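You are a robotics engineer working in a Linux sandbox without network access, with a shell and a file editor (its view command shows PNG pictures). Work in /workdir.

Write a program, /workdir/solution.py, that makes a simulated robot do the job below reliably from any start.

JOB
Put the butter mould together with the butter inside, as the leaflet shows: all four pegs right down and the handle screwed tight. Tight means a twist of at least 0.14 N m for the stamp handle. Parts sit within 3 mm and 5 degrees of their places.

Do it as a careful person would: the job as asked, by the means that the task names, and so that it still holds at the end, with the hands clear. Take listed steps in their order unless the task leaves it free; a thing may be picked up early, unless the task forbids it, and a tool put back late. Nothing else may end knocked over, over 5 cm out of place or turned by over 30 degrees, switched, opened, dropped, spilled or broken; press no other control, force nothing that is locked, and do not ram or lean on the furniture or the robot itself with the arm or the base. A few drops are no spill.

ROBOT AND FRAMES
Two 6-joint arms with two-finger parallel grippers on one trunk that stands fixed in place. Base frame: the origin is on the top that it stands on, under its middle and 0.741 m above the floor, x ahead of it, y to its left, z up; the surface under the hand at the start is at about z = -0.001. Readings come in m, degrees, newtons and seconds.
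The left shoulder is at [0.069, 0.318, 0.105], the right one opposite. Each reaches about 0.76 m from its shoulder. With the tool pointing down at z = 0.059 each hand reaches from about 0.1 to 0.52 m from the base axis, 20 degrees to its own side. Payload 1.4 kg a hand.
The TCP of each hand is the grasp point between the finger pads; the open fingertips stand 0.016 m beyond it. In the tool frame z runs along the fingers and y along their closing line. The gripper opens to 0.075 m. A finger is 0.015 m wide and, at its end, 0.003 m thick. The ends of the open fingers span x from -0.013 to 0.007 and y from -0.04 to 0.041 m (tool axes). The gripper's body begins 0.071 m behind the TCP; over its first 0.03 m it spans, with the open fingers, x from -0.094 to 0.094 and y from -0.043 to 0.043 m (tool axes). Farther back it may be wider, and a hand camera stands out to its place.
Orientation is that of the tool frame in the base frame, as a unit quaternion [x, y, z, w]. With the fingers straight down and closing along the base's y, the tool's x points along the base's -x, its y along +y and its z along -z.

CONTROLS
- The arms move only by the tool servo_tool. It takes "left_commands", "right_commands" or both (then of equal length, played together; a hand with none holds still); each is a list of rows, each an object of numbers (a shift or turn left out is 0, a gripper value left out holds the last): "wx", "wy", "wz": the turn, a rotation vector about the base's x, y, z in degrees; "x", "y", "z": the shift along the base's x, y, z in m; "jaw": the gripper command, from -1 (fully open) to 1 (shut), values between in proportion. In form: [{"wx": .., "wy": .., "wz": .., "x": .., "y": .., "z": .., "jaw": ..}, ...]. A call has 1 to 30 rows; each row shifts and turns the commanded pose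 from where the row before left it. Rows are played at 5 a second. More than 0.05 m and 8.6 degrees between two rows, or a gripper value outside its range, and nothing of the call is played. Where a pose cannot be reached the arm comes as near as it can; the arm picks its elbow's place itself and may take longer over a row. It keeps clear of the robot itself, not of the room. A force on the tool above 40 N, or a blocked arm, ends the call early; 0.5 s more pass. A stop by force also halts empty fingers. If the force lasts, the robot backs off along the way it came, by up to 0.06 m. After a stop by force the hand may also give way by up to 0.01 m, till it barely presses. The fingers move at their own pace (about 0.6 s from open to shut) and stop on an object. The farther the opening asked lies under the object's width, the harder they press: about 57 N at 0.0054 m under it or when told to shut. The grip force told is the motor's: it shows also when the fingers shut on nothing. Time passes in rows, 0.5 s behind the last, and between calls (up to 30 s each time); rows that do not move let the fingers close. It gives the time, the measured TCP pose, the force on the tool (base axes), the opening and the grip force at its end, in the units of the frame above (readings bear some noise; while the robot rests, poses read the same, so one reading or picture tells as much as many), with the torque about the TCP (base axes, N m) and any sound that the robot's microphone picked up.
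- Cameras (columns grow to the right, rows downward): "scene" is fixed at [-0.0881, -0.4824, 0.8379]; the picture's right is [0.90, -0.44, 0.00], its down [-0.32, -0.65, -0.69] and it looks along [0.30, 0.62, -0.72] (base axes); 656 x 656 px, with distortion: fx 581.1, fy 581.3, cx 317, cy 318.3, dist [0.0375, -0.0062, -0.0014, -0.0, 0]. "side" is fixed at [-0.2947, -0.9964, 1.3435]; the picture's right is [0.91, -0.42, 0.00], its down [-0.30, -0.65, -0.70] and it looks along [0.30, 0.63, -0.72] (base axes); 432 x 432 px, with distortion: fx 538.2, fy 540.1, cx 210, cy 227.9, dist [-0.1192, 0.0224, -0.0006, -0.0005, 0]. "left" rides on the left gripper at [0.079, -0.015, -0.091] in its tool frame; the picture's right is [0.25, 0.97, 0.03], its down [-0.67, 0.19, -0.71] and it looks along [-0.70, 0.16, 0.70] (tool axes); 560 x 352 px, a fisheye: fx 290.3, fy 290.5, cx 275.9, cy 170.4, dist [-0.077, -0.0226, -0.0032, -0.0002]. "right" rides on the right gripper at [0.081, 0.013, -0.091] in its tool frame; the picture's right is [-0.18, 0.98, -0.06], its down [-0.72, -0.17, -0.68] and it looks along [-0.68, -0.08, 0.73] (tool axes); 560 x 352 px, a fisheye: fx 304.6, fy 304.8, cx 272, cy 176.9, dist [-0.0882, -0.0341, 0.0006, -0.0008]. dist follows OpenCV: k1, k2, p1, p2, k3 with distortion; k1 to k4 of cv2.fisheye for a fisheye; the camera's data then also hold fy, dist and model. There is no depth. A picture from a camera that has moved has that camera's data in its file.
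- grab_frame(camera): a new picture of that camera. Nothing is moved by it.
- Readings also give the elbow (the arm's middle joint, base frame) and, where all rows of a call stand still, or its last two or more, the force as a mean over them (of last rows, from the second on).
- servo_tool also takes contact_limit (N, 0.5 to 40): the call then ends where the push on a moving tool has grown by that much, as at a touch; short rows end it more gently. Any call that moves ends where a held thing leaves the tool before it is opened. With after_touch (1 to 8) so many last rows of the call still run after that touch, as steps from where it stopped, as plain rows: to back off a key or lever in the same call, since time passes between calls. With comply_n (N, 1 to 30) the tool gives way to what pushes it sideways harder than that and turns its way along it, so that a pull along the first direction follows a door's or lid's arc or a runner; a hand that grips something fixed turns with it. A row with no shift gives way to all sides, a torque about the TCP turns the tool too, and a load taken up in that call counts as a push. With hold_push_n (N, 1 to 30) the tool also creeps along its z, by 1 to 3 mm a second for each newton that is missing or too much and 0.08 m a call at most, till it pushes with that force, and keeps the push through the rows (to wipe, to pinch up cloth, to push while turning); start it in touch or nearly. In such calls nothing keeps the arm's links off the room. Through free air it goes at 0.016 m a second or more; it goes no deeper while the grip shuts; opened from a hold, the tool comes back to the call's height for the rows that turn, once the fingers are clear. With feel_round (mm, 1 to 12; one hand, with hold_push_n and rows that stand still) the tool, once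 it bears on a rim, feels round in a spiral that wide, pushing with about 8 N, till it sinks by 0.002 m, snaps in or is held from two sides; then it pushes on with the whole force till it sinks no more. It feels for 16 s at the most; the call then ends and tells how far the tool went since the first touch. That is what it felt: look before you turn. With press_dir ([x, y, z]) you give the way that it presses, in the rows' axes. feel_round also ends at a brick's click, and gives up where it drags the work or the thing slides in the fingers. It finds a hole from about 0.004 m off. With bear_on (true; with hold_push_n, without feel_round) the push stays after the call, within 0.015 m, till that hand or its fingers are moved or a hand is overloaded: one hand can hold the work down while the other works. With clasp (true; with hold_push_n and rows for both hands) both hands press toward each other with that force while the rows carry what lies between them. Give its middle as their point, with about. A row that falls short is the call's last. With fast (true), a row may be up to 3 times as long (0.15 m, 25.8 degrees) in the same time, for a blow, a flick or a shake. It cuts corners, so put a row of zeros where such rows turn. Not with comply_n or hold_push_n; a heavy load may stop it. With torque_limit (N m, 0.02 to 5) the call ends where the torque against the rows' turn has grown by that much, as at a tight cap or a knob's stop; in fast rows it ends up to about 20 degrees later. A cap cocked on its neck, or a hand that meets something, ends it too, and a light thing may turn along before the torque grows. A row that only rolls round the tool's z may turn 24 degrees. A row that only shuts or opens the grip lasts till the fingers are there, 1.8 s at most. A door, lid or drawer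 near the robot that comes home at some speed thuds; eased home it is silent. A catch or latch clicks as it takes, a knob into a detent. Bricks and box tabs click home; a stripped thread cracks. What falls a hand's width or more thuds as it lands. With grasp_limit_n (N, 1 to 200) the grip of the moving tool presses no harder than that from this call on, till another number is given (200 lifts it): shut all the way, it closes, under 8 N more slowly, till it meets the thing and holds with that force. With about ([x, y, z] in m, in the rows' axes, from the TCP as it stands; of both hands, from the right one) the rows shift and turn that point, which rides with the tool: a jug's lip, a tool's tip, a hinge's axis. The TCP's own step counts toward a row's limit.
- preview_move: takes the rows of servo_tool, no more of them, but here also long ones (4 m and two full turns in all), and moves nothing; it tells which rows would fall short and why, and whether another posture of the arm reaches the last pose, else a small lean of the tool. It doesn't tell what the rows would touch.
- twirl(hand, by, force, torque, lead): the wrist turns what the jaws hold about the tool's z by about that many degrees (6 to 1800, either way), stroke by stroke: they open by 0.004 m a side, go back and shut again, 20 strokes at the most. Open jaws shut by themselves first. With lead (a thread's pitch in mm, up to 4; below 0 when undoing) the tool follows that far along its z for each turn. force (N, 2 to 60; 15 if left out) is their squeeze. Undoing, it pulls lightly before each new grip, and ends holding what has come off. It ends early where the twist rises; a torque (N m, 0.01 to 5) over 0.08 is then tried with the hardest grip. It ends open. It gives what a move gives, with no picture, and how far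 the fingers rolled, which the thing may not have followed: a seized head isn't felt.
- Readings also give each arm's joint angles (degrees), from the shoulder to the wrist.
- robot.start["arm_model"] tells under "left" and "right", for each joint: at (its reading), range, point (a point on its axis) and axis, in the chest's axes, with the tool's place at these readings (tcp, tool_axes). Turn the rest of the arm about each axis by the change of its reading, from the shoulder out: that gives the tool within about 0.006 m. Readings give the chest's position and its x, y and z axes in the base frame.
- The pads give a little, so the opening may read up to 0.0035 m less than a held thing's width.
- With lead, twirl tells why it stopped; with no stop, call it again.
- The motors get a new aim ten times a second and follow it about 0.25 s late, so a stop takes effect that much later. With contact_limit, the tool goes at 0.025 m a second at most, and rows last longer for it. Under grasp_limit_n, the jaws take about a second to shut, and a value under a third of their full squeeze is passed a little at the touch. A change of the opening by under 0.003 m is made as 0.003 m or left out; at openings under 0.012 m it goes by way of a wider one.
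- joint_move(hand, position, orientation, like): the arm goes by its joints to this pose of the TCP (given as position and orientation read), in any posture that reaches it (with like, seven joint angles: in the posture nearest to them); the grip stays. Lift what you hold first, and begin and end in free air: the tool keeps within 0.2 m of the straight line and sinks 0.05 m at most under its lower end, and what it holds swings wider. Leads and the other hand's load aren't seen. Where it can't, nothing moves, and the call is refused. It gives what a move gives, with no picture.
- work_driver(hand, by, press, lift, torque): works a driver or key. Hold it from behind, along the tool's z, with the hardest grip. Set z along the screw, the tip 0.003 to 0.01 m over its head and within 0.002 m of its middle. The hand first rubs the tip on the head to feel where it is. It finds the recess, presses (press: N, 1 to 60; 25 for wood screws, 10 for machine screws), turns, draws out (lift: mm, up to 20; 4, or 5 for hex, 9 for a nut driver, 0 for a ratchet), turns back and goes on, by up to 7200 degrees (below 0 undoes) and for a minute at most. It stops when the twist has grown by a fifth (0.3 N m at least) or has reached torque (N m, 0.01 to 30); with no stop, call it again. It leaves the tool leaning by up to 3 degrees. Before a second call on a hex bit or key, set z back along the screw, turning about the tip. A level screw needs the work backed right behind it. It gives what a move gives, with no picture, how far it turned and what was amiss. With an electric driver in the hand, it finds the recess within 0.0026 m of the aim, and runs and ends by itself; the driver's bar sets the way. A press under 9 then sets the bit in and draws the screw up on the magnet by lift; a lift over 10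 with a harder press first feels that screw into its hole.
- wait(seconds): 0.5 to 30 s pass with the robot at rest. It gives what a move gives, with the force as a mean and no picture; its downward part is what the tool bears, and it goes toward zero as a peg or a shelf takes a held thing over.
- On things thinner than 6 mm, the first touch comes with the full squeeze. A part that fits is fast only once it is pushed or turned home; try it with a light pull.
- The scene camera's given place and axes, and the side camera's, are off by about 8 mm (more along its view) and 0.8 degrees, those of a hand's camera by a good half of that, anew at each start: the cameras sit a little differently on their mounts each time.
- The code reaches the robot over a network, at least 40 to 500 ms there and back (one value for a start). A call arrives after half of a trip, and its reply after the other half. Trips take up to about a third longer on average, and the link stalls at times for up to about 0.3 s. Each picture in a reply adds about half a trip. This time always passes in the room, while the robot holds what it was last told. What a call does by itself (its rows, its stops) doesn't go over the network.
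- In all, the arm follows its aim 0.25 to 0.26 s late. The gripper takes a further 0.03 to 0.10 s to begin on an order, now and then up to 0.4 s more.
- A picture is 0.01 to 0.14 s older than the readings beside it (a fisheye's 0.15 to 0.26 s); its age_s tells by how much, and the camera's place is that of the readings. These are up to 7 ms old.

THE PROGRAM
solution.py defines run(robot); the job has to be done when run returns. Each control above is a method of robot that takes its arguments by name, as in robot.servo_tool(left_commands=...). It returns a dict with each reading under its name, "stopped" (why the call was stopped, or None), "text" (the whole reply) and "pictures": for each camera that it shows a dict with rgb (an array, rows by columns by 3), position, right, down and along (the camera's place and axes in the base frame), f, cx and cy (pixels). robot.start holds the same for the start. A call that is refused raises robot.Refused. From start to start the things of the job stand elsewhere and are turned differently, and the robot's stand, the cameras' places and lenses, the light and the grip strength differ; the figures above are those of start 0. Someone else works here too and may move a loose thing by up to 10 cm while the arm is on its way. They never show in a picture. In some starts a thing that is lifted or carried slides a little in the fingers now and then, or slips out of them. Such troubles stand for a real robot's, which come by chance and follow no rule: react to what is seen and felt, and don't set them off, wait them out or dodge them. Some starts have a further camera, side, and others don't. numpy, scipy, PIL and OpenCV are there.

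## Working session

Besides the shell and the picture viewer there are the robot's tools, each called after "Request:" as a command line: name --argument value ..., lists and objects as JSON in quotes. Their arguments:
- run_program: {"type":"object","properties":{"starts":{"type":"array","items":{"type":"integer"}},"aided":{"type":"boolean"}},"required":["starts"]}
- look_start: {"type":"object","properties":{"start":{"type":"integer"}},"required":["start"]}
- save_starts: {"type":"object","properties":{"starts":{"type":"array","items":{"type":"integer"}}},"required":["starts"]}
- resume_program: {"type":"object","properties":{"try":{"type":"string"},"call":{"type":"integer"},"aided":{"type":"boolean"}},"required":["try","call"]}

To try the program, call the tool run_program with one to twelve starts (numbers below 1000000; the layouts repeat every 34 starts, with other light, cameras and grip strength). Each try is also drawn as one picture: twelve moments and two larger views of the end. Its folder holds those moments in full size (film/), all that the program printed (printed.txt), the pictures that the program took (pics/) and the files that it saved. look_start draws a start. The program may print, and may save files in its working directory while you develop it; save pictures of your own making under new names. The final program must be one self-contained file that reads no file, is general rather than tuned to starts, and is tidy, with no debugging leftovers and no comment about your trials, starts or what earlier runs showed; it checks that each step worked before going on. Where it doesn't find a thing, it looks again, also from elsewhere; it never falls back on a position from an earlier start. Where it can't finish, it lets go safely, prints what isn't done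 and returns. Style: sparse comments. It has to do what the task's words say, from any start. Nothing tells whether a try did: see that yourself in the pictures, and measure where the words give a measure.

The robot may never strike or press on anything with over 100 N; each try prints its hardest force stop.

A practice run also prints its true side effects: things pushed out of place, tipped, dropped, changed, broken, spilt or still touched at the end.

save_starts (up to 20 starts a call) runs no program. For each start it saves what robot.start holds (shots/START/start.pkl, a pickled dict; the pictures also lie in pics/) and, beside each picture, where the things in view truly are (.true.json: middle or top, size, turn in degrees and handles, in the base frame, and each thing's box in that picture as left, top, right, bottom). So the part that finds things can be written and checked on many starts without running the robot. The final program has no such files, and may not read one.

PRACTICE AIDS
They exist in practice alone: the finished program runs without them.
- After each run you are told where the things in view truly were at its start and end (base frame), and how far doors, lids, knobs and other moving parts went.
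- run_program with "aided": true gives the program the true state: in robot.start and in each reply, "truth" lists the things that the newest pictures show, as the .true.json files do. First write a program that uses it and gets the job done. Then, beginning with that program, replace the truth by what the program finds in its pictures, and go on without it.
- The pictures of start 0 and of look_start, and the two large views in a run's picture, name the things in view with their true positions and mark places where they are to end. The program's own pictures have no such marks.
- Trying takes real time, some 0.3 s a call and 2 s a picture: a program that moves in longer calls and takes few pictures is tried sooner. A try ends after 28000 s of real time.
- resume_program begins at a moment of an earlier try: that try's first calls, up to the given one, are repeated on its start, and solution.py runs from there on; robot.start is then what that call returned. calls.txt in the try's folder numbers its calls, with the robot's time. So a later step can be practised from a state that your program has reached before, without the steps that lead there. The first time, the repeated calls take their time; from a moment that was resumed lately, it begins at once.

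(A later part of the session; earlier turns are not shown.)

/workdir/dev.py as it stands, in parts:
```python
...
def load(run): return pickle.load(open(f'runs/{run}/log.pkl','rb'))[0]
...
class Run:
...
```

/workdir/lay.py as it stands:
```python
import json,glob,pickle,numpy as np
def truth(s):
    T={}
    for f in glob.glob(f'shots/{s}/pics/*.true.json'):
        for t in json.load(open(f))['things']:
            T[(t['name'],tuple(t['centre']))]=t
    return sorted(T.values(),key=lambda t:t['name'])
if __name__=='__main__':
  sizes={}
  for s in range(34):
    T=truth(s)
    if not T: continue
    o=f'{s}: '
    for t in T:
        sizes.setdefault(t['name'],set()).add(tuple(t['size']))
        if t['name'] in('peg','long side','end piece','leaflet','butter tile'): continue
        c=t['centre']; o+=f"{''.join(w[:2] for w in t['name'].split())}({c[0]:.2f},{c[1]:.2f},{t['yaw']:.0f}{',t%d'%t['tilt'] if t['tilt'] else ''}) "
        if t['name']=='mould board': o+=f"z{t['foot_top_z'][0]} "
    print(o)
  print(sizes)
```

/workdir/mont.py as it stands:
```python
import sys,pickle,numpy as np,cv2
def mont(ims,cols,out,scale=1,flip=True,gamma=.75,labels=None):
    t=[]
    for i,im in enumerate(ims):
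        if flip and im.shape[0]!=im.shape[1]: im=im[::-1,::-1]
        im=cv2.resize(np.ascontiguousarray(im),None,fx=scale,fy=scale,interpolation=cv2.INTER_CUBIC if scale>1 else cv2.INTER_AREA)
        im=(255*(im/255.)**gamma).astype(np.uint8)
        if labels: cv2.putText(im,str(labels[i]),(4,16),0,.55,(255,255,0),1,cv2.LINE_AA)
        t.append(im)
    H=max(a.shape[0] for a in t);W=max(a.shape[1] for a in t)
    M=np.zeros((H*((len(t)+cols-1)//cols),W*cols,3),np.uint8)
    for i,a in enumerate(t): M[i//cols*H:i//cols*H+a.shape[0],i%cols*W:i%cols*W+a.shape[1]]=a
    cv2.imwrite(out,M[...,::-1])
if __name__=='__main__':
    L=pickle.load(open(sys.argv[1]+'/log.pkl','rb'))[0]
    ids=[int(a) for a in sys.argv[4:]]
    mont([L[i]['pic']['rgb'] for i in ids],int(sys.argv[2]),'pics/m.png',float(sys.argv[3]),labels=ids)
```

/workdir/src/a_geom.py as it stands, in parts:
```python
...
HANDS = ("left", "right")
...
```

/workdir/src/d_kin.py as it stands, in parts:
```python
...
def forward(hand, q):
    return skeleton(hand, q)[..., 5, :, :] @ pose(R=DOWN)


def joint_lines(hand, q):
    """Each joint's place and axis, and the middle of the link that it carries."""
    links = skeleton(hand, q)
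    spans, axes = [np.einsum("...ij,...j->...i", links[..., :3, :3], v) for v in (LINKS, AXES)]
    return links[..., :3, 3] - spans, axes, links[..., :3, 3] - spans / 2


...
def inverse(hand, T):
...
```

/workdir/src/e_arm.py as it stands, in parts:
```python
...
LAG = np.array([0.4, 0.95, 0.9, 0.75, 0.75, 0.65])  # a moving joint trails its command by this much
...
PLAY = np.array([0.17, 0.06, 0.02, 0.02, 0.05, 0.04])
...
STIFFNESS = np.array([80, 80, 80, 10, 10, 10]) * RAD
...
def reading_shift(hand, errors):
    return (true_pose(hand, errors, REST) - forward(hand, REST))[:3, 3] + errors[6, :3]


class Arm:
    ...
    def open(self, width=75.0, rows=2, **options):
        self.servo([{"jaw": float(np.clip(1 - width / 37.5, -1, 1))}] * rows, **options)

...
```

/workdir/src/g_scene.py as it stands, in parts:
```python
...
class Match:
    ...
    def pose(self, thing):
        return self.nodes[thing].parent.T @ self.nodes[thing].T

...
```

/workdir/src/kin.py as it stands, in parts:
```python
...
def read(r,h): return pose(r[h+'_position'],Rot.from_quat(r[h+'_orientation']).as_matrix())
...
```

```bash
cd /workdir && cat > t27.py <<'E'
from dev import *
np.set_printoptions(precision=1)
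for s in (0,3,14,4,15,1):
    r=Run(f'015_start{s}')
    m=r.moves[-1]
    print(s,m[1],m[2],'from',m[3],'\n',m[4],'\n end',m[5],m[7],m[8],m[9])
E
python3 t27.py; grep -n "range" start0/*.json | head -2; python3 -c "
import pickle
s=pickle.load(open('/workdir/shots/0/start.pkl','rb'))
for h in ('left','right'):
    m=s['arm_model'][h]; print(h,[ (j['at'],j['range']) for j in m['joints']] if 'joints' in m else m.keys())
"
```

```text
0 left 434 from [-25.2  41.6 -26.7 -10.1  -0.7  43. ] 
 [[-25.2  26.6 -26.7  -4.5  -0.7  43. ]
 [-26.5  -5.6   7.6  -4.   -0.9  -3.2]
 [-26.5   1.4   7.6  -4.   -0.9  -3.2]] 
 end [-25.2  28.  -26.5  -5.4  -0.7  42.9] [3.4, 0.0, 1.0] (22,) {}
3 left 368 from [-29.4  54.7 -48.9  -6.9 -10.8  99.1] 
 [[-29.4  47.7 -48.9  -4.5 -10.8  99.1]
 [-38.4  -0.7   1.9  -4.   -5.1  27.1]
 [-38.4   6.3   1.9  -4.   -5.1  27.1]] 
 end [-31.5  35.1 -35.8  -4.5 -10.2  81.5] [7.0, -3.3, 1.1] (22,) {}
14 left 425 from [-37.9  41.2 -23.4 -19.7  -4.7 -46.1] 
 [[ -37.9   34.2  -23.4  -12.7   -4.7  -46.1]
 [ -80.    69.3  -76.2   -9.7   79.3 -106.2]
 [ -80.    76.3  -76.2  -16.7   79.3 -106.2]] 
 end [ -77.4   64.7  -64.5  -11.3   72.5 -101.7] [-0.7, 2.9, -0.4] (22,) {}
4 left 456 from [-35.2   5.    8.6  -7.8  13.8 -70.1] 
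 [[-35.2   5.    8.6  -7.8  13.8 -70.1]
 [-12.   34.1 -28.8  -4.5  -2.4  61.5]
 [-12.   41.1 -28.8  -8.2  -2.4  61.5]] 
 end [-20.7  24.2 -16.   -3.5   4.6   6.7] [-5.0, 0.9, -3.3] (32,) {}
15 left 121 from [  -5.4   29.5  -18.8   -3.2  -27.4 -103.3] 
 [[  -5.4   29.5  -18.8   -3.2  -27.4 -103.3]
 [   3.2   55.6  -76.2   -7.2   13.3   18.8]
 [   3.2   62.6  -76.2  -14.2   13.3   18.8]] 
 end [  2.   50.  -64.5  -9.4   7.3   1. ] [-2.0, -1.1, 0.7] (32,) {}
1 left 122 from [-27.1  24.8  -5.  -26.7  49.4  85.2] 
 [[ -27.1   17.8   -5.   -19.7   49.4   85.2]
 [  -7.2   89.  -121.1  -17.3   23.3   21.3]
 [  -7.2   89.  -121.1  -17.3   23.3   21.3]] 
 end [ -9.6  72.8 -76.2 -16.7  21.2  22.5] [-8.1, 1.9, 1.4] (32,) {}
left dict_keys(['at', 'range', 'point', 'axis', 'slides', 'tcp', 'tool_axes'])
right dict_keys(['at', 'range', 'point', 'axis', 'slides', 'tcp', 'tool_axes'])grep: start0/*.json: No such file or directory
```

```bash
cd /workdir && python3 -c "
import pickle
for k in (0,3,4):
  s=pickle.load(open(f'/workdir/shots/{k}/start.pkl','rb'))
  for h in ('left','right'):
    m=s['arm_model'][h]; print(k,h,m['range'])
"; for s in 0 3 4; do echo == $s; grep "tune left" runs/015_start$s/dev.txt | tail -1; tail -28 runs/015_start$s/dev.txt | grep -v '^ ' | cut -c1-260; done; grep -l "at its end" runs/*/dev.txt | tr '\n' ' '
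```

```text
0 left [[-148.0, 173.0], [-88.0, 118.0], [0.0, 0.0], [2.0, 175.0], [-88.0, 88.0], [2.0, 178.0], [-118.0, 118.0]]
0 right [[-148.0, 173.0], [-88.0, 118.0], [0.0, 0.0], [2.0, 175.0], [-88.0, 88.0], [2.0, 178.0], [-118.0, 118.0]]
3 left [[-148.0, 173.0], [-88.0, 118.0], [0.0, 0.0], [2.0, 175.0], [-88.0, 88.0], [2.0, 178.0], [-118.0, 118.0]]
3 right [[-148.0, 173.0], [-88.0, 118.0], [0.0, 0.0], [2.0, 175.0], [-88.0, 88.0], [2.0, 178.0], [-118.0, 118.0]]
4 left [[-148.0, 173.0], [-88.0, 118.0], [0.0, 0.0], [2.0, 175.0], [-88.0, 88.0], [2.0, 178.0], [-118.0, 118.0]]
4 right [[-148.0, 173.0], [-88.0, 118.0], [0.0, 0.0], [2.0, 175.0], [-88.0, 88.0], [2.0, 178.0], [-118.0, 118.0]]
== 0
[55 150s p18 m58] tune left 8 sup 0.85 misfit 2.0 [268.8 193.7  -0. ] [-0.2 -0.   0.1 -4.6  0.7  1.7]
[434 840s p102 m271] SAYS servo_tool ['left hand out of reach, approached as far as the arm can: row 6 (row 6: joint 4 at its end (1 is at the shoulder); short by 0.011 m and 1.0 degrees)'] None
[434 840s p102 m271] Traceback (most recent call last):
<run_path>.Trouble: the arm was stopped on its way

[434 840s p102 m271] END cpu 91
== 3
[56 145s p18 m58] tune left 8 sup 0.86 misfit 2.5 [233.4 112.5  -0. ] [-0.1  0.5 -0.8 -1.2  0.   1.8]
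[368 768s p89 m283] SAYS servo_tool ['left hand out of reach, approached as far as the arm can: row 9 (row 9: joint 4 at its end (1 is at the shoulder); short by 0.017 m and 5.0 degrees)'] None
[368 768s p89 m283] Traceback (most recent call last):
<run_path>.Trouble: the arm was stopped on its way

[368 768s p89 m283] END cpu 77
== 4
[72 215s p24 m64] tune left 8 sup 0.85 misfit 3.1 [320.1 204.4  -0. ] [-0.1 -0.3 -0.6 -2.5  1.4  3.1]
[456 1062s p121 m322] SAYS servo_tool ['left hand out of reach, approached as far as the arm can: row 16 (row 16: joint 4 at its end (1 is at the shoulder); short by 0.005 m and 4.0 degrees)'] None
[456 1062s p121 m322] Traceback (most recent call last):
<run_path>.Trouble: the arm was stopped on its way

[456 1062s p121 m322] END cpu 90
runs/015_start0/dev.txt runs/015_start14/dev.txt runs/015_start15/dev.txt runs/015_start3/dev.txt runs/015_start4/dev.txt runs/015_start5/dev.txt runs/015_start8/dev.txt 
```

```bash
cd /workdir && cat > t27.py <<'E'
from dev import *
np.set_printoptions(precision=1)
for s,n in ((3,14),(4,24),(0,16)):
    r=Run(f'015_start{s}')
    print('==',s)
    for m in r.moves[-n:]:
        goal=m[4][-1] if m[0]=='follow' else m[3]+m[4]
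        print(m[0][:3],m[1][0],m[2],'goal',goal,'miss',m[5]-goal,'cmd-q',m[6]-m[5],m[7])
E
python3 t27.py
```

```text
== 3
fol r 347 goal [ 75.6  28.2 -18.9 -17.6 -11.1 -51.5] miss [-0.  0. -0. -0.  0. -0.] cmd-q [ 0.  -1.8  1.3 -0.8  0.8  0.7] [2.1, 7.2, 1.9]
fol r 348 goal [ 75.6  27.8 -16.6 -19.7 -10.9 -50.7] miss [-0.1 -0.1 -0.4  0.3 -0.   0.2] cmd-q [ 0.1 -1.7  1.7 -1.1  0.8  0.5] [1.3, 5.5, 3.8]
ste r 349 goal [ 75.6  27.7 -17.1 -19.4 -11.  -50.5] miss [ 0.  0. -0. -0.  0.  0.] cmd-q [ 0.  -0.1  0.  -0.   0.   0. ] [0.6, 1.6, 1.9]
fol r 351 goal [ 75.5  29.4 -29.3  -8.7 -10.9 -50.4] miss [-0.3 -0.1  0.2 -0.  -0.1  0. ] cmd-q [-0.3  1.1 -1.1  0.8  0.1  0.7] [-1.4, -6.9, -2.6]
fol r 354 goal [-65. -10. -15.  -6.   0.   0.] miss [ 0.2 -0.3 -0.   0.3  0.3 -0.2] cmd-q [-0.8 -0.7  1.   0.5  0.6  0.9] [1.5, -1.0, 3.5]
fol l 355 goal [-29.3  37.3 -22.6 -30.1 -10.6  99.3] miss [-0.4 -0.2 -0.5  0.7  0.3  0.1] cmd-q [-0.2  1.2 -0.5 -1.4 -1.   0.6] [-7.2, 4.4, -2.0]
fol l 357 goal [-29.4  50.6 -44.1 -10.6 -10.6  99.3] miss [-0.1  0.8 -0.1  0.3  0.2  0.1] cmd-q [ 0.6 -1.7  1.  -1.  -1.  -0.1] [8.6, -4.9, 2.1]
fol l 360 goal [-29.4  55.1 -45.5 -10.6 -10.9  98.8] miss [-0.  -0.9  0.5 -0.5  0.2  0.1] cmd-q [ 0.   1.7 -1.4 -0.3 -1.  -0.8] [-8.5, 4.5, -2.1]
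ste l 361 goal [-29.4  54.9 -45.  -11.1 -10.8  98.5] miss [ 0.  -0.8  0.3 -0.2  0.1  0.3] cmd-q [ 0.   1.8 -0.3  0.2 -1.  -0.9] [-1.2, 0.0, 1.6]
ste l 362 goal [-29.4  54.7 -44.7 -11.4 -10.7  98.4] miss [ 0.  -0.3 -0.2  0.2  0.   0.3] cmd-q [ 0.1  1.7  0.  -0.2 -0.1 -1.1] [-3.3, 1.9, 0.6]
ste l 363 goal [-29.4  54.8 -44.9 -11.2 -10.8  98.6] miss [ 0.  -0.4  0.3 -0.1  0.1  0. ] cmd-q [-0.   2.  -0.5  0.1 -1.  -0.9] [-1.9, 0.2, 1.1]
ste l 364 goal [-29.4  54.6 -44.6 -11.3 -10.7  99. ] miss [ 0.  -0.  -0.1 -0.   0.1  0. ] cmd-q [-0.   1.8 -0.2  0.  -0.1  0.3] [-3.3, 2.3, -0.4]
fol l 367 goal [-29.4  56.3 -53.3  -4.  -10.6  99.1] miss [-0.  -1.6  4.4 -2.9 -0.1  0. ] cmd-q [ 0.   0.1 -0.   0.  -0.1  0. ] [-0.5, 0.2, -1.2]
fol l 368 goal [-38.4   6.3   1.9  -4.   -5.1  27.1] miss [  6.9  28.8 -37.7  -0.6  -5.1  54.4] cmd-q [-0.2 -0.1  0.   0.   0.1 -0. ] [7.0, -3.3, 1.1]
== 4
ste l 426 goal [-31.2   5.   12.3 -12.1   4.3 -76.2] miss [ 0.   0.1 -0.1  0.2  1.4  0.1] cmd-q [ 0.  -0.5 -0.4  0.1 -2.2 -0.7] [-0.8, 0.0, -2.1]
ste l 428 goal [-31.2   4.8  12.2 -11.9   4.1 -75.8] miss [ 0.   0.3  0.  -0.   1.6 -0. ] cmd-q [ 0.1 -1.7 -0.4  0.3 -1.7  0.6] [0.9, 1.0, -3.3]
ste l 429 goal [-31.2   4.7  12.2 -11.9   4.1 -75.9] miss [ 0.   0.   0.  -0.1  1.1 -0.1] cmd-q [ 0.1 -1.6 -0.4  0.3 -1.9  0.1] [0.6, 0.1, -3.2]
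ste l 430 goal [-31.2   4.7  12.3 -12.    4.1 -75.9] miss [ 0.   0.  -0.1  0.   1.  -0. ] cmd-q [ 0.1 -0.6 -0.3  0.2 -1.8  0.1] [-0.1, 0.2, -2.7]
ste l 431 goal [-31.2   4.8  12.2 -11.9   4.1 -76. ] miss [ 0. -0.  0. -0.  1. -0.] cmd-q [ 0.2 -0.6 -0.4  0.3 -1.8  0. ] [-0.9, 0.4, -2.6]
ste l 432 goal [-31.2   4.8  12.2 -11.9   4.1 -76. ] miss [0. 0. 0. 0. 1. 0.] cmd-q [ 0.2 -0.6 -0.4  0.3 -1.8 -0. ] [-0.1, -0.7, -2.6]
ste l 433 goal [-31.2   4.8  12.2 -11.9   4.1 -76. ] miss [0. 0. 0. 0. 1. 0.] cmd-q [ 0.2 -0.6 -0.4  0.3 -1.8 -0. ] [-0.9, 0.6, -2.7]
ste l 434 goal [-31.2   4.8  12.2 -11.9   4.1 -76. ] miss [0. 0. 0. 0. 1. 0.] cmd-q [ 0.2 -0.6 -0.4  0.3 -1.8 -0. ] [-0.6, -0.2, -3.3]
ste l 435 goal [-31.2   4.8  12.2 -11.9   4.1 -76. ] miss [0. 0. 0. 0. 1. 0.] cmd-q [ 0.2 -0.6 -0.4  0.3 -1.8 -0. ] [-0.4, 0.1, -1.9]
ste l 436 goal [-31.2   6.8  12.2 -11.9   5.1 -76. ] miss [ 0.   0.3 -0.  -0.1  0.9  0. ] cmd-q [ 0.2  0.4 -0.3  0.3 -0.2 -0.1] [-1.1, 1.0, -2.2]
fol l 438 goal [-31.2   4.7  17.6 -17.7   4.  -76.5] miss [ 0.   0.2 -0.3  0.1  1.8  0.1] cmd-q [-0.  -1.6  0.9 -0.5 -1.8 -0.8] [3.6, -1.0, 0.5]
ste l 440 goal [-33.9   5.2  17.3 -17.2   8.5 -71.3] miss [-0.2  0.2  0.  -0.2  1.7 -0.4] cmd-q [-0.5  0.5 -0.4  1.3 -0.1  1. ] [-1.1, 1.8, -1.5]
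ste l 441 goal [-34.1   5.4  17.4 -17.2   8.8 -70.9] miss [ 0.   0.3 -0.1  0.3  1.3  0.2] cmd-q [-0.2 -0.6 -0.2  0.9 -1.9  0.7] [-1.8, 1.0, -2.7]
ste l 442 goal [-34.1   5.4  17.3 -16.9   8.7 -71.2] miss [ 0.   0.2  0.2 -0.3  1.1  0.1] cmd-q [-0.1 -1.8 -0.5  0.5 -1.8 -0.6] [0.4, -0.4, -4.2]
ste l 443 goal [-34.1   5.2  17.4 -17.2   8.8 -71.1] miss [ 0.   0.3 -0.  -0.   1.1  0.1] cmd-q [-0.  -1.9 -0.3  0.3 -1.7  0.1] [0.4, -1.9, -3.4]
ste l 444 goal [-34.1   5.3  17.4 -17.2   8.8 -71.1] miss [ 0.   0.2 -0.   0.1  1.  -0. ] cmd-q [ 0.1 -2.  -0.3  0.2 -1.6  0.2] [0.5, -1.0, -3.8]
ste l 446 goal [-35.    5.5  17.4 -17.1   9.7 -70.2] miss [-0.2  0.  -0.1  0.1  1.1  0.1] cmd-q [-0.5 -0.5 -0.3  0.3 -0.2  0.5] [-1.3, 2.6, -2.6]
ste l 447 goal [-35.2   5.5  17.3 -17.   10.  -69.9] miss [ 0.  -0.   0.  -0.   0.8 -0.2] cmd-q [-0.2 -0.4 -0.4  0.4 -1.3  0.8] [-1.0, 2.0, -3.3]
ste l 448 goal [-35.2   5.5  17.3 -17.1  10.  -70.1] miss [ 0.  -0.   0.  -0.   0.7 -0. ] cmd-q [-0.  -0.4 -0.3  0.4 -1.3  0. ] [-0.8, 0.2, -3.2]
ste l 449 goal [-35.2   5.5  17.3 -17.1  10.  -69.9] miss [ 0.   0.  -0.   0.1  0.8 -0.2] cmd-q [ 0.  -0.4 -0.3  0.3 -1.4  0.8] [-2.7, 1.2, -2.2]
ste l 450 goal [-35.2   5.5  17.3 -17.1  10.  -70.1] miss [ 0.  -0.   0.  -0.   0.7 -0. ] cmd-q [-0.  -0.4 -0.3  0.4 -1.3  0. ] [-0.5, -0.1, -2.7]
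ste l 451 goal [-35.2   5.5  17.4 -17.1  10.7 -70.1] miss [ 0.  -0.   0.1 -0.1  0.9 -0. ] cmd-q [-0.  -0.4 -0.4  0.4  0.   0. ] [-1.6, 0.4, -2.4]
fol l 453 goal [-35.1   4.9   8.4  -7.5  12.7 -70.1] miss [-0.   0.3  0.1 -0.3  1.2 -0. ] cmd-q [ 0.  -1.3 -1.   1.  -1.2  0. ] [0.8, 1.3, -3.0]
fol l 456 goal [-12.   41.1 -28.8  -8.2  -2.4  61.5] miss [ -8.7 -16.8  12.8   4.7   7.  -54.9] cmd-q [ 0.2  0.1 -0.   0.  -0.   0. ] [-5.0, 0.9, -3.3]
== 0
fol l 407 goal [-31.8  41.4 -30.4  -7.7  -2.6 -36.3] miss [ 0.  -0.5  0.2 -0.8 -0.2 -0.2] cmd-q [ 0.6  1.4 -1.1 -0.2 -0.6  0.8] [-5.2, 3.3, -0.8]
fol l 409 goal [-32.5  41.8 -27.  -11.   -1.7 -35.6] miss [ 0.1 -0.1 -0.2 -0.1  0.3 -0.4] cmd-q [-0.7  1.1  1.1 -0.7  0.5  1.1] [0.7, -0.1, 1.0]
fol l 412 goal [-32.3  42.8 -22.4 -16.2  -1.5 -35.9] miss [-0.3  0.2 -0.5  0.2  0.1  0.1] cmd-q [ 0.8  0.8  1.3 -0.9 -0.9 -0.1] [0.2, -1.3, 2.4]
ste l 413 goal [-32.5  43.  -22.7 -16.   -0.9 -35.8] miss [ 0.  -0.1  0.1 -0.2 -0.3 -0. ] cmd-q [0.1 0.2 1.  0.2 1.2 0.1] [3.4, -1.6, 3.5]
ste l 414 goal [-32.5  42.8 -22.4 -16.3  -0.9 -35.8] miss [ 0.  -0.  -0.2 -0.  -0.3  0. ] cmd-q [ 0.  -0.   1.2 -0.   1.3 -0. ] [2.9, -2.4, 2.3]
ste l 415 goal [-32.5  42.8 -22.4 -16.3  -0.9 -35.8] miss [ 0.  -0.  -0.2 -0.  -0.3  0. ] cmd-q [-0.  -0.   1.2 -0.   1.5 -0. ] [4.0, -2.6, 4.0]
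ste l 416 goal [-32.5  42.8 -22.4 -16.3  -0.9 -35.8] miss [ 0.   0.  -0.2  0.  -0.3  0. ] cmd-q [-0.1 -0.   1.2 -0.   1.6  0. ] [3.4, -3.2, 4.1]
ste l 417 goal [-32.5  42.8 -22.4 -16.3  -0.9 -35.8] miss [ 0.  -0.  -0.1 -0.1 -0.2 -0.1] cmd-q [-0.1  0.   1.1  0.1  1.7  0.1] [4.7, -2.0, 3.2]
fol l 421 goal [-68.7  22.5  -7.8  -6.8  51.7 -78.1] miss [-0.1 -0.2  0.7 -0.3 -0.4 -0.4] cmd-q [-0.6 -1.   0.9  1.   0.8 -0.7] [0.9, -5.0, 1.4]
fol l 423 goal [-54.8  12.6   1.3 -16.1  31.  -96.7] miss [ 0.1  0.2 -0.4 -0.1  0.4  0.5] cmd-q [ 0.5 -1.1  1.1 -0.8 -1.  -0.9] [2.0, -5.7, 2.4]
fol l 425 goal [-24.5  41.1 -29.5  -7.2  -2.1  42.6] miss [-0.1 -0.3 -0.1  0.6 -0.   0.7] cmd-q [ 0.7  1.2 -0.9  0.5 -0.8  0.3] [-5.8, 2.1, -2.3]
fol l 427 goal [-25.6  40.9 -25.5 -10.7  -0.2  43.4] miss [ 0.   0.5 -0.3  0.2  0.1 -0.1] cmd-q [-0.6 -0.5  1.2 -0.9  0.7  0.1] [5.1, -1.9, 1.3]
fol l 430 goal [-25.1  41.6 -20.3 -17.3  -0.6  42.8] miss [-0.  -0.  -0.5  0.3 -0.   0. ] cmd-q [ 0.6  1.   1.3 -1.  -0.8 -0.7] [1.2, 0.3, 1.9]
ste l 431 goal [-25.2  41.9 -20.8 -16.7  -0.6  42.7] miss [ 0.  -0.  -0.2  0.2  0.   0.2] cmd-q [ 0.2  1.1  0.2  0.7 -0.1 -0.8] [-6.6, 2.1, -0.1]
fol l 433 goal [-25.1  41.4 -25.9 -10.9  -0.6  42.8] miss [-0.   0.2 -0.8  0.8 -0.1  0.1] cmd-q [ 0.  -1.3 -0.3  0.1 -0.  -0.1] [-3.5, 2.1, -2.3]
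fol l 434 goal [-26.5   1.4   7.6  -4.   -0.9  -3.2] miss [  1.3  26.6 -34.2  -1.4   0.2  46.1] cmd-q [ 0.  -0.1  0.   0.  -0.1 -0. ] [3.4, 0.0, 1.0]
```

```bash
cd /workdir && cat > t27.py <<'E'
from dev import *
import re
np.set_printoptions(precision=1)
for d in sorted(glob.glob('runs/01[45]*')):
    r=Run(d[5:])
    if not r.states: continue
    k0=min(r.states);S=r.states[k0]
    bad=[int(x) for x in re.findall(r'\[(\d+) .*out of reach',open(d+'/dev.txt').read())]
    for i,h in enumerate(HANDS):
        e=S['arms'][i]['errors'];sh=reading_shift(h,e)
        ms=[m for m in r.moves if m[1]==h and m[2]>k0 and m[0]=='follow']
        def top(m):
            P=np.vstack([m[3],m[4]]);P=np.vstack([np.linspace(a,b,8)+np.sign(b-a)*(LAG+PLAY) for a,b in zip(P,P[1:])])
            return P[:,3].max(),inverse(h,pose(sh)@forward(h,P))[:,3].max()
        ok=np.array([top(m) for m in ms if m[2] not in bad])
        if len(ok): print(d[5:],h[0],'zero %.1f'%e[0,3],sh,'ok',ok.max(0),'bad',[np.array(top(m)) for m in ms if m[2] in bad])
E
python3 t27.py; grep "out of reach" runs/015_start{5,8}/dev.txt | cut -c1-250
```

```text
014_start12 l zero 2.0 [-8.2 -2.7  4.6] ok [-3.4 -2.4] bad []
014_start2 l zero -1.5 [ 5.7  1.5 -2.2] ok [-2.1 -0.3] bad []
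014_start23 l zero 0.7 [-5.7  1.6 -6.2] ok [-3.2 -3.9] bad []
014_start27 l zero 2.5 [-7.  -2.6 -4. ] ok [-0.4 -4.4] bad []
014_start27 r zero 2.1 [-7.5 -4.6 -0.8] ok [-3.2 -2.1] bad []
014_start5 l zero 3.0 [-11.3   1.   -1. ] ok [-6. -5.] bad []
014_start9 l zero 0.7 [ 0.8 -3.9  5. ] ok [-3.2 -1.8] bad []
014_start9 r zero -5.1 [24.4 -3.3 -6. ] ok [-3.4 -3.3] bad []
015_start0 l zero -4.6 [17.1 -1.   0.7] ok [-3.1 -0.2] bad [array([-3.2, -1.2])]
015_start1 l zero 3.4 [-15.4   2.5  -0.7] ok [-10.3 -15.5] bad []
015_start10 l zero 1.0 [-4.6 -0.2 -7.4] ok [-3.7 -5.3] bad []
015_start10 r zero -0.4 [ 3.9  4.1 -4.3] ok [-3.  -1.2] bad []
015_start11 l zero 1.5 [-6.7 -1.   2.3] ok [-3.1 -2.3] bad []
015_start11 r zero -2.1 [14.   1.3 -1.3] ok [-3.3 -1. ] bad []
015_start13 l zero 1.5 [-4.8  1.5 -2.9] ok [-3.7 -5.9] bad []
015_start13 r zero 1.3 [-6.7  0.4 -5.2] ok [-4.8 -5.9] bad []
015_start14 l zero 1.2 [-4.8 -2.5 -3.2] ok [-5.2 -5.8] bad [array([-8.9, -4.9])]
015_start14 r zero 1.2 [-5.7 -1.  -1.9] ok [-3.1 -3.3] bad []
015_start15 l zero -0.6 [ 2.5 -7.3  1. ] ok [-3.3 -3.3] bad [array([-3.2, -3.1])]
015_start3 l zero -1.2 [ 7.3 -2.6  1. ] ok [-3.4  0.1] bad [array([-3.2,  2.8]), array([-3.2,  0. ])]
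015_start3 r zero 1.7 [-4.9 10.8 -3.5] ok [-5.2 -5.5] bad []
015_start4 l zero -2.5 [10.3  1.4 -0.9] ok [-3.2 -0.9] bad [array([-3.7, -2. ])]
015_start4 r zero -3.1 [ 9.5 12.8 -0.6] ok [-3.6 -4.7] bad []
015_start5 l zero 2.2 [-4.9  2.8 -1.8] ok [-5.2 -5.7] bad []
015_start5 r zero -1.3 [ 3.3  7.2 -2. ] ok [-2.4  0.7] bad [array([-4.1,  0.9])]
015_start7 l zero 3.5 [-10.5   3.8  -1.3] ok [-3.  -1.6] bad []
015_start8 l zero 3.6 [-14.    0.4   5.3] ok [-0.9 -1.9] bad []
015_start8 r zero -1.1 [ 2.9  3.7 -0.7] ok [-5.1 -3.4] bad []
runs/015_start5/dev.txt:[172 510s p49 m214] SAYS servo_tool ['right hand out of reach, approached as far as the arm can: row 9 (row 9: joint 4 at its end (1 is at the shoulder); short by 0.003 m and 0.0 degrees)'] None
runs/015_start8/dev.txt:[67 207s p22 m62] SAYS servo_tool ['right hand out of reach, approached as far as the arm can: row 29 (row 29: joint 4 at its end (1 is at the shoulder); short by 0.01 m and 1.0 degrees)'] None
```

```bash
cd /workdir && cat > t28.py <<'E'
from dev import *
import re
np.set_printoptions(precision=2)
for d in ['015_start3','015_start10','015_start11','015_start7','015_start14','015_start0','014_start9']:
    r=Run(d)
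    k0=min(r.states);S=r.states[k0]
    stops=[int(x) for x in re.findall(r'\[(\d+) .*SAYS',open(r.dir+'/dev.txt').read())]+[9999]
    F={f[0]:f for f in r.forces}
    for i,h in enumerate(HANDS):
        e=S['arms'][i]['errors'];sh=reading_shift(h,e)
        ms=[m for m in r.moves if m[1]==h and k0<m[2]<stops[0] and m[2] in F]
        if len(ms)<25: continue
        A=[];B=[]
        for m in ms:
            f,t=np.array(F[m[2]][1+i]),np.array(F[m[2]][3+i])
            q=m[5]+e[0]*float(sys.argv[1])
            P,ax,_=joint_lines(h,q);tcp=forward(h,q)[:3,3]
            tau=((np.cross((tcp-P)/1000,f)+t)*ax).sum(1)
            A.append(tau/STIFFNESS);B.append(m[6]-m[5])
        A,B=np.array(A),np.array(B)
        k=[np.polyfit(A[:,j],B[:,j],1)[0] for j in range(6)]
        print(d,h[0],len(A),'slope',np.array(k),'mean',(B-A).mean(0),'sd',(B-A).std(0))
E
python3 t28.py 0; python3 t28.py 1
```

```text
015_start3 l 132 slope [-1.72  0.58 -0.82  0.02 -0.14 -0.41] mean [ 0.11 -0.02  0.04 -0.55  0.27 -0.07] sd [0.62 0.88 1.56 4.66 1.41 1.08]
015_start3 r 43 slope [-0.32  1.56 -0.69  0.05  0.07 -0.1 ] mean [-0.05 -0.28  0.27  0.21 -0.08  0.3 ] sd [0.52 0.8  1.81 6.06 0.91 1.32]
015_start10 r 374 slope [-1.17 -0.63 -0.92  0.   -0.6  -0.29] mean [ 0.08  0.4   1.32 -0.32 -0.46 -0.12] sd [0.58 1.52 2.1  4.26 2.36 1.06]
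015_start11 l 256 slope [-0.94  0.63 -0.77  0.02 -0.22 -0.16] mean [ 0.04 -0.41  0.28  0.87 -0.02 -0.05] sd [0.53 0.98 1.6  4.93 1.22 1.12]
015_start11 r 44 slope [-0.27  0.08 -0.41  0.02 -0.31  0.  ] mean [-0.07 -0.97 -0.62 -1.89 -1.07 -0.1 ] sd [0.39 1.27 1.51 6.17 1.1  1.08]
015_start7 l 292 slope [-1.15  0.24 -1.01  0.04 -0.14 -0.21] mean [-0.05 -0.24  0.32  0.07 -0.    0.09] sd [0.64 1.01 1.47 3.74 1.45 0.98]
015_start14 r 194 slope [-1.47 -0.01 -0.88  0.04 -0.42 -0.45] mean [ 0.01 -0.17  0.31  0.42 -0.26  0.1 ] sd [0.55 1.03 1.41 3.91 1.52 1.19]
015_start0 l 192 slope [-1.56 -0.08 -0.97  0.02 -0.32 -0.46] mean [-0.08 -0.05  0.13  0.15 -0.14  0.12] sd [0.6  0.98 1.5  3.76 1.76 1.04]
015_start3 l 132 slope [-1.7   0.55 -0.82  0.02 -0.14 -0.4 ] mean [ 0.11 -0.02  0.04 -0.56  0.27 -0.06] sd [0.63 0.88 1.57 4.69 1.41 1.08]
015_start3 r 43 slope [-0.34  1.58 -0.69  0.05  0.13 -0.1 ] mean [-0.05 -0.28  0.27  0.21 -0.09  0.31] sd [0.51 0.79 1.81 6.04 0.87 1.35]
015_start10 r 374 slope [-1.15 -0.62 -0.91  0.01 -0.59 -0.28] mean [ 0.08  0.41  1.33 -0.27 -0.5  -0.11] sd [0.58 1.53 2.11 4.25 2.38 1.07]
015_start11 l 256 slope [-0.96  0.66 -0.77  0.02 -0.22 -0.16] mean [ 0.04 -0.41  0.28  0.88 -0.03 -0.05] sd [0.52 0.98 1.59 4.88 1.24 1.11]
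015_start11 r 44 slope [-0.26  0.09 -0.41  0.02 -0.29  0.  ] mean [-0.07 -0.99 -0.63 -1.97 -1.03 -0.11] sd [0.4  1.28 1.52 6.22 1.1  1.1 ]
015_start7 l 292 slope [-1.15  0.23 -1.03  0.04 -0.14 -0.22] mean [-0.05 -0.24  0.32  0.08 -0.    0.09] sd [0.64 1.01 1.45 3.7  1.46 0.98]
015_start14 r 194 slope [-1.49  0.01 -0.88  0.04 -0.41 -0.45] mean [ 0.01 -0.17  0.31  0.41 -0.27  0.1 ] sd [0.55 1.02 1.41 3.89 1.53 1.19]
015_start0 l 192 slope [-1.48 -0.07 -0.95  0.02 -0.33 -0.44] mean [-0.08 -0.05  0.13  0.16 -0.14  0.12] sd [0.62 0.99 1.53 3.86 1.75 1.05]Traceback (most recent call last):
  File "/workdir/t28.py", line 8, in <module>
    F={f[0]:f for f in r.forces}
                       ^^^^^^^^
AttributeError: 'Run' object has no attribute 'forces'
Traceback (most recent call last):
  File "/workdir/t28.py", line 8, in <module>
    F={f[0]:f for f in r.forces}
                       ^^^^^^^^
AttributeError: 'Run' object has no attribute 'forces'
```

```bash
cd /workdir && cat > t28.py <<'E'
from dev import *
import re
np.set_printoptions(precision=1)
for d in sorted(glob.glob('runs/01[2345]*')):
    try: r=Run(d[5:])
    except Exception: continue
    for c,why in re.findall(r'\[(\d+) .*SAYS.*?(held thing|force on|torque|out of reach)',open(r.dir+'/dev.txt').read()):
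        ms=[m for m in r.moves if m[2]>int(c) and m[0]=='follow'][:3]
        print(d[5:],c,why)
        for m in ms: print('     ',m[1][0],m[2],'run',(m[4][-1]-np.vstack([m[3],m[4]])[-2 if len(m[4])<6 else 0]).round(),'miss',m[5]-m[4][-1],m[8])
E
python3 t28.py | cut -c1-150 | head -90
```

```text
013_start23 816 held thing
      l 820 run [ 18.  -1.   1.  -0.   3. 178.] miss [ 0.3 -0.   0.3 -0.3  0.1 -0.7] (35,)
      l 822 run [-10.  10. -11.   1.  -0. -90.] miss [ 0.4  0.7 -0.5  2.2 -0.3  0.9] (35, False)
      l 824 run [ -9. -12.  12.  -3.   0. -92.] miss [-0.1  0.5 -0.4 -0.2 -0.3  1.8] (35, False)
014_start2 207 held thing
      l 209 run [0. 0. 0. 0. 0. 0.] miss [-0.2 -0.5 -0.3  0.3 -0.4  0.1] (32,)
      l 211 run [0. 0. 0. 0. 0. 0.] miss [ 0.1 -0.1  0.4 -0.  -0.1  0.4] (32,)
      l 213 run [0. 0. 0. 0. 0. 0.] miss [-0.1  0.7  0.   0.   0.4  0.1] (32,)
014_start23 540 torque
      l 542 run [ 17.  -6.   6.   1.   1. 144.] miss [ 0.   0.1 -0.  -0.1  0.2  1.5] (35,)
      l 546 run [ 0. -1.  0. -1.  0.  0.] miss [-0.  -0.   0.3 -0.  -0.1  0.3] (9.0, False)
      l 547 run [ 0.  0. -0.  0.  0. -1.] miss [-0.  -0.1  0.5 -0.1 -0.1  0.7] (9.0, False)
015_start0 378 held thing
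      l 379 run [ 0. -1. -5.  5. -0. -0.] miss [-0.   0.5 -0.1  0.2 -0.  -0.1] (6.0, False)
      l 380 run [ 0. 15.  0.  0.  0.  0.] miss [ 0.1 -0.1 -0.2  1.4 -0.3  0.3] (22,)
      l 382 run [-2.  2.  5. -6.  3.  2.] miss [ 0.   0.1  0.1 -1.4  0.1 -0.3] (9.0, True)
015_start0 419 held thing
      l 421 run [0. 0. 0. 0. 0. 0.] miss [-0.1 -0.2  0.7 -0.3 -0.4 -0.4] (32,)
      l 423 run [0. 0. 0. 0. 0. 0.] miss [ 0.1  0.2 -0.4 -0.1  0.4  0.5] (32,)
      l 425 run [0. 0. 0. 0. 0. 0.] miss [-0.1 -0.3 -0.1  0.6 -0.   0.7] (32,)
015_start0 434 out of reach
015_start1 122 force on
015_start10 718 torque
      r 719 run [-0. -0.  0.  0. -0. -1.] miss [ 0.1  0.  -0.   0.   0.   0.6] (6, False, array([ 0.,  0.,  0.,  0.,  0., -2.]))
      r 720 run [-0. -0.  0. -0. -0. -1.] miss [ 0.1  0.  -0.   0.   0.   0.9] (6, False, array([ 0.,  0.,  0.,  0.,  0., -2.]))
      r 721 run [-0. -0.  0. -0. -0. -1.] miss [-0.   0.1 -0.1  0.1  0.   0.3] (6, False, array([ 0.,  0.,  0.,  0.,  0., -2.]))
015_start11 605 torque
      l 606 run [-0. -0.  0. -0. -0. -1.] miss [ 0.1  0.1 -0.2  0.2 -0.   0.8] (6, False, array([ 0.,  0.,  0.,  0.,  0., -2.]))
      l 607 run [-0. -0.  0. -0.  0. -1.] miss [ 0.1  0.1 -0.2  0.2 -0.1  0.2] (6, False, array([ 0.,  0.,  0.,  0.,  0., -2.]))
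      l 608 run [-0. -0.  0. -0.  0. -1.] miss [ 0.   0.2 -0.3  0.2  0.   0.1] (6, False, array([ 0.,  0.,  0.,  0.,  0., -2.]))
015_start13 806 held thing
      l 807 run [0. 0. 0. 0. 0. 0.] miss [-0.1  0.  -0.4  0.1  0.5 -0.1] (32,)
      r 808 run [0. 0. 0. 0. 0. 0.] miss [-1.4  0.2  2.6  0.   0.9  1.4] (32,)
      r 810 run [0. 0. 0. 0. 0. 0.] miss [-1.4  0.7  1.1 -1.   0.8  1.2] (32,)
015_start14 425 out of reach
015_start15 60 out of reach
      r 62 run [  0.  15.   0. -15.   0.   0.] miss [ 0.3  0.4  0.1  0.1 -0.3 -0.6] ()
      r 65 run [ 0.  7.  0. -7.  0.  0.] miss [-0.6  0.4 -0.1  2.3  0.6  0.6] ()
      r 68 run [ 0.  7.  0. -5.  0.  0.] miss [ -0.1   6.9 -16.4   9.   -0.1   0.6] ()
015_start15 121 out of reach
015_start3 367 out of reach
      l 368 run [0. 7. 0. 0. 0. 0.] miss [  6.9  28.8 -37.7  -0.6  -5.1  54.4] (22,)
015_start3 368 out of reach
015_start4 78 out of reach
      r 80 run [0. 0. 0. 0. 0. 0.] miss [ 0.1 -0.   5.7 -9.2 -2.6 -2.7] ()
      r 82 run [0. 0. 0. 0. 0. 0.] miss [ 0.3 -1.3  1.2 -1.5 -0.  -0.5] ()
      r 84 run [0. 0. 0. 0. 0. 0.] miss [-0.  -0.  -0.1  0.4  0.7  0.2] ()
015_start4 417 held thing
      l 418 run [ 0.  0. -6.  6. -0. -0.] miss [-0.  -0.5  0.3 -0.2 -0.   0.1] (6.0, False)
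      l 420 run [ 0. 15.  0.  0.  0.  0.] miss [ 0.  -0.3  0.1  0.6 -2.  -0.2] (22,)
      l 422 run [ 3. -0.  7. -8. -2. -4.] miss [-0.1  0.3  0.3 -0.6  2.   0.5] (9.0, True)
015_start4 456 out of reach
015_start5 172 out of reach
      r 173 run [0. 0. 0. 0. 0. 0.] miss [-0.9 -0.8 -1.3  1.4  0.4  0.9] (22,)
      r 175 run [0. 0. 0. 0. 0. 0.] miss [ 0.4  1.5 -0.   0.9  0.2 -0.6] (22,)
      r 177 run [  0.  -4.  16. -15.  -0.  -0.] miss [-0.1  0.1 -0.3  1.2  0.5 -0. ] (9.0, True)
015_start5 609 torque
      r 610 run [-0. -0.  0.  0. -0. -1.] miss [ 0.1  0.1 -0.1 -0.1  0.1  0.9] (6, False, array([ 0. ,  0. ,  0. ,  0. ,  0. , -2.5]))
      r 611 run [-0. -0.  0.  0. -0. -1.] miss [ 0.1  0.1 -0.1 -0.1  0.1  0.9] (6, False, array([ 0. ,  0. ,  0. ,  0. ,  0. , -2.5]))
      r 612 run [-0. -0.  0.  0. -0. -1.] miss [ 0.1  0.1 -0.1 -0.1  0.1  0.8] (6, False, array([ 0. ,  0. ,  0. ,  0. ,  0. , -2.5]))
015_start7 576 torque
      l 577 run [-0. -0.  0.  0. -0. -1.] miss [ 0.1  0.1 -0.1  0.   0.   0.8] (6, False, array([ 0. ,  0. ,  0. ,  0. ,  0. , -2.5]))
      l 578 run [-0. -0.  0. -0. -0. -1.] miss [ 0.1  0.  -0.   0.  -0.   0.8] (6, False, array([ 0. ,  0. ,  0. ,  0. ,  0. , -2.5]))
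      l 579 run [-0. -0.  0. -0.  0. -1.] miss [ 0.1 -0.  -0.   0.1 -0.1  0.4] (6, False, array([ 0. ,  0. ,  0. ,  0. ,  0. , -2.5]))
015_start8 67 out of reach
      r 68 run [0. 0. 0. 0. 0. 0.] miss [ 0.2  0.5  1.  -0.7 -1.   1. ] ()
      r 71 run [0. 0. 0. 0. 0. 0.] miss [-0.   0.4 -1.3  2.   0.2  0. ] ()
      r 73 run [0. 0. 0. 0. 0. 0.] miss [-0.5 -0.6  0.3  0.1 -0.5  0.1] ()
015_start8 390 held thing
      r 391 run [-0. -1. -4.  5.  0.  0.] miss [ 0.   0.5  0.4 -0.2 -0.1 -0.1] (6.0, False)
      r 393 run [ 0.  7.  0. -7.  0.  0.] miss [ 0.3  0.3 -0.5  1.  -0.4  0.2] (22,)
      r 395 run [  0.  -4.  13. -10.  -1.  -1.] miss [-0.1  1.  -0.5 -0.6  0.3 -0.2] (9.0, True)
015_start8 889 torque
      l 890 run [-0. -0.  0. -0. -0. -1.] miss [ 0.1  0.1 -0.2  0.1  0.1  0.9] (6, False, array([ 0. ,  0. ,  0. ,  0. ,  0. , -2.5]))
      l 891 run [-0. -0.  0. -0. -0. -1.] miss [ 0.1  0.1 -0.2  0.1  0.1  0.8] (6, False, array([ 0. ,  0. ,  0. ,  0. ,  0. , -2.5]))
      l 892 run [-0. -0.  0. -0. -0. -1.] miss [ 0.1  0.1 -0.1  0.   0.   0.8] (6, False, array([ 0. ,  0. ,  0. ,  0. ,  0. , -2.5]))
```

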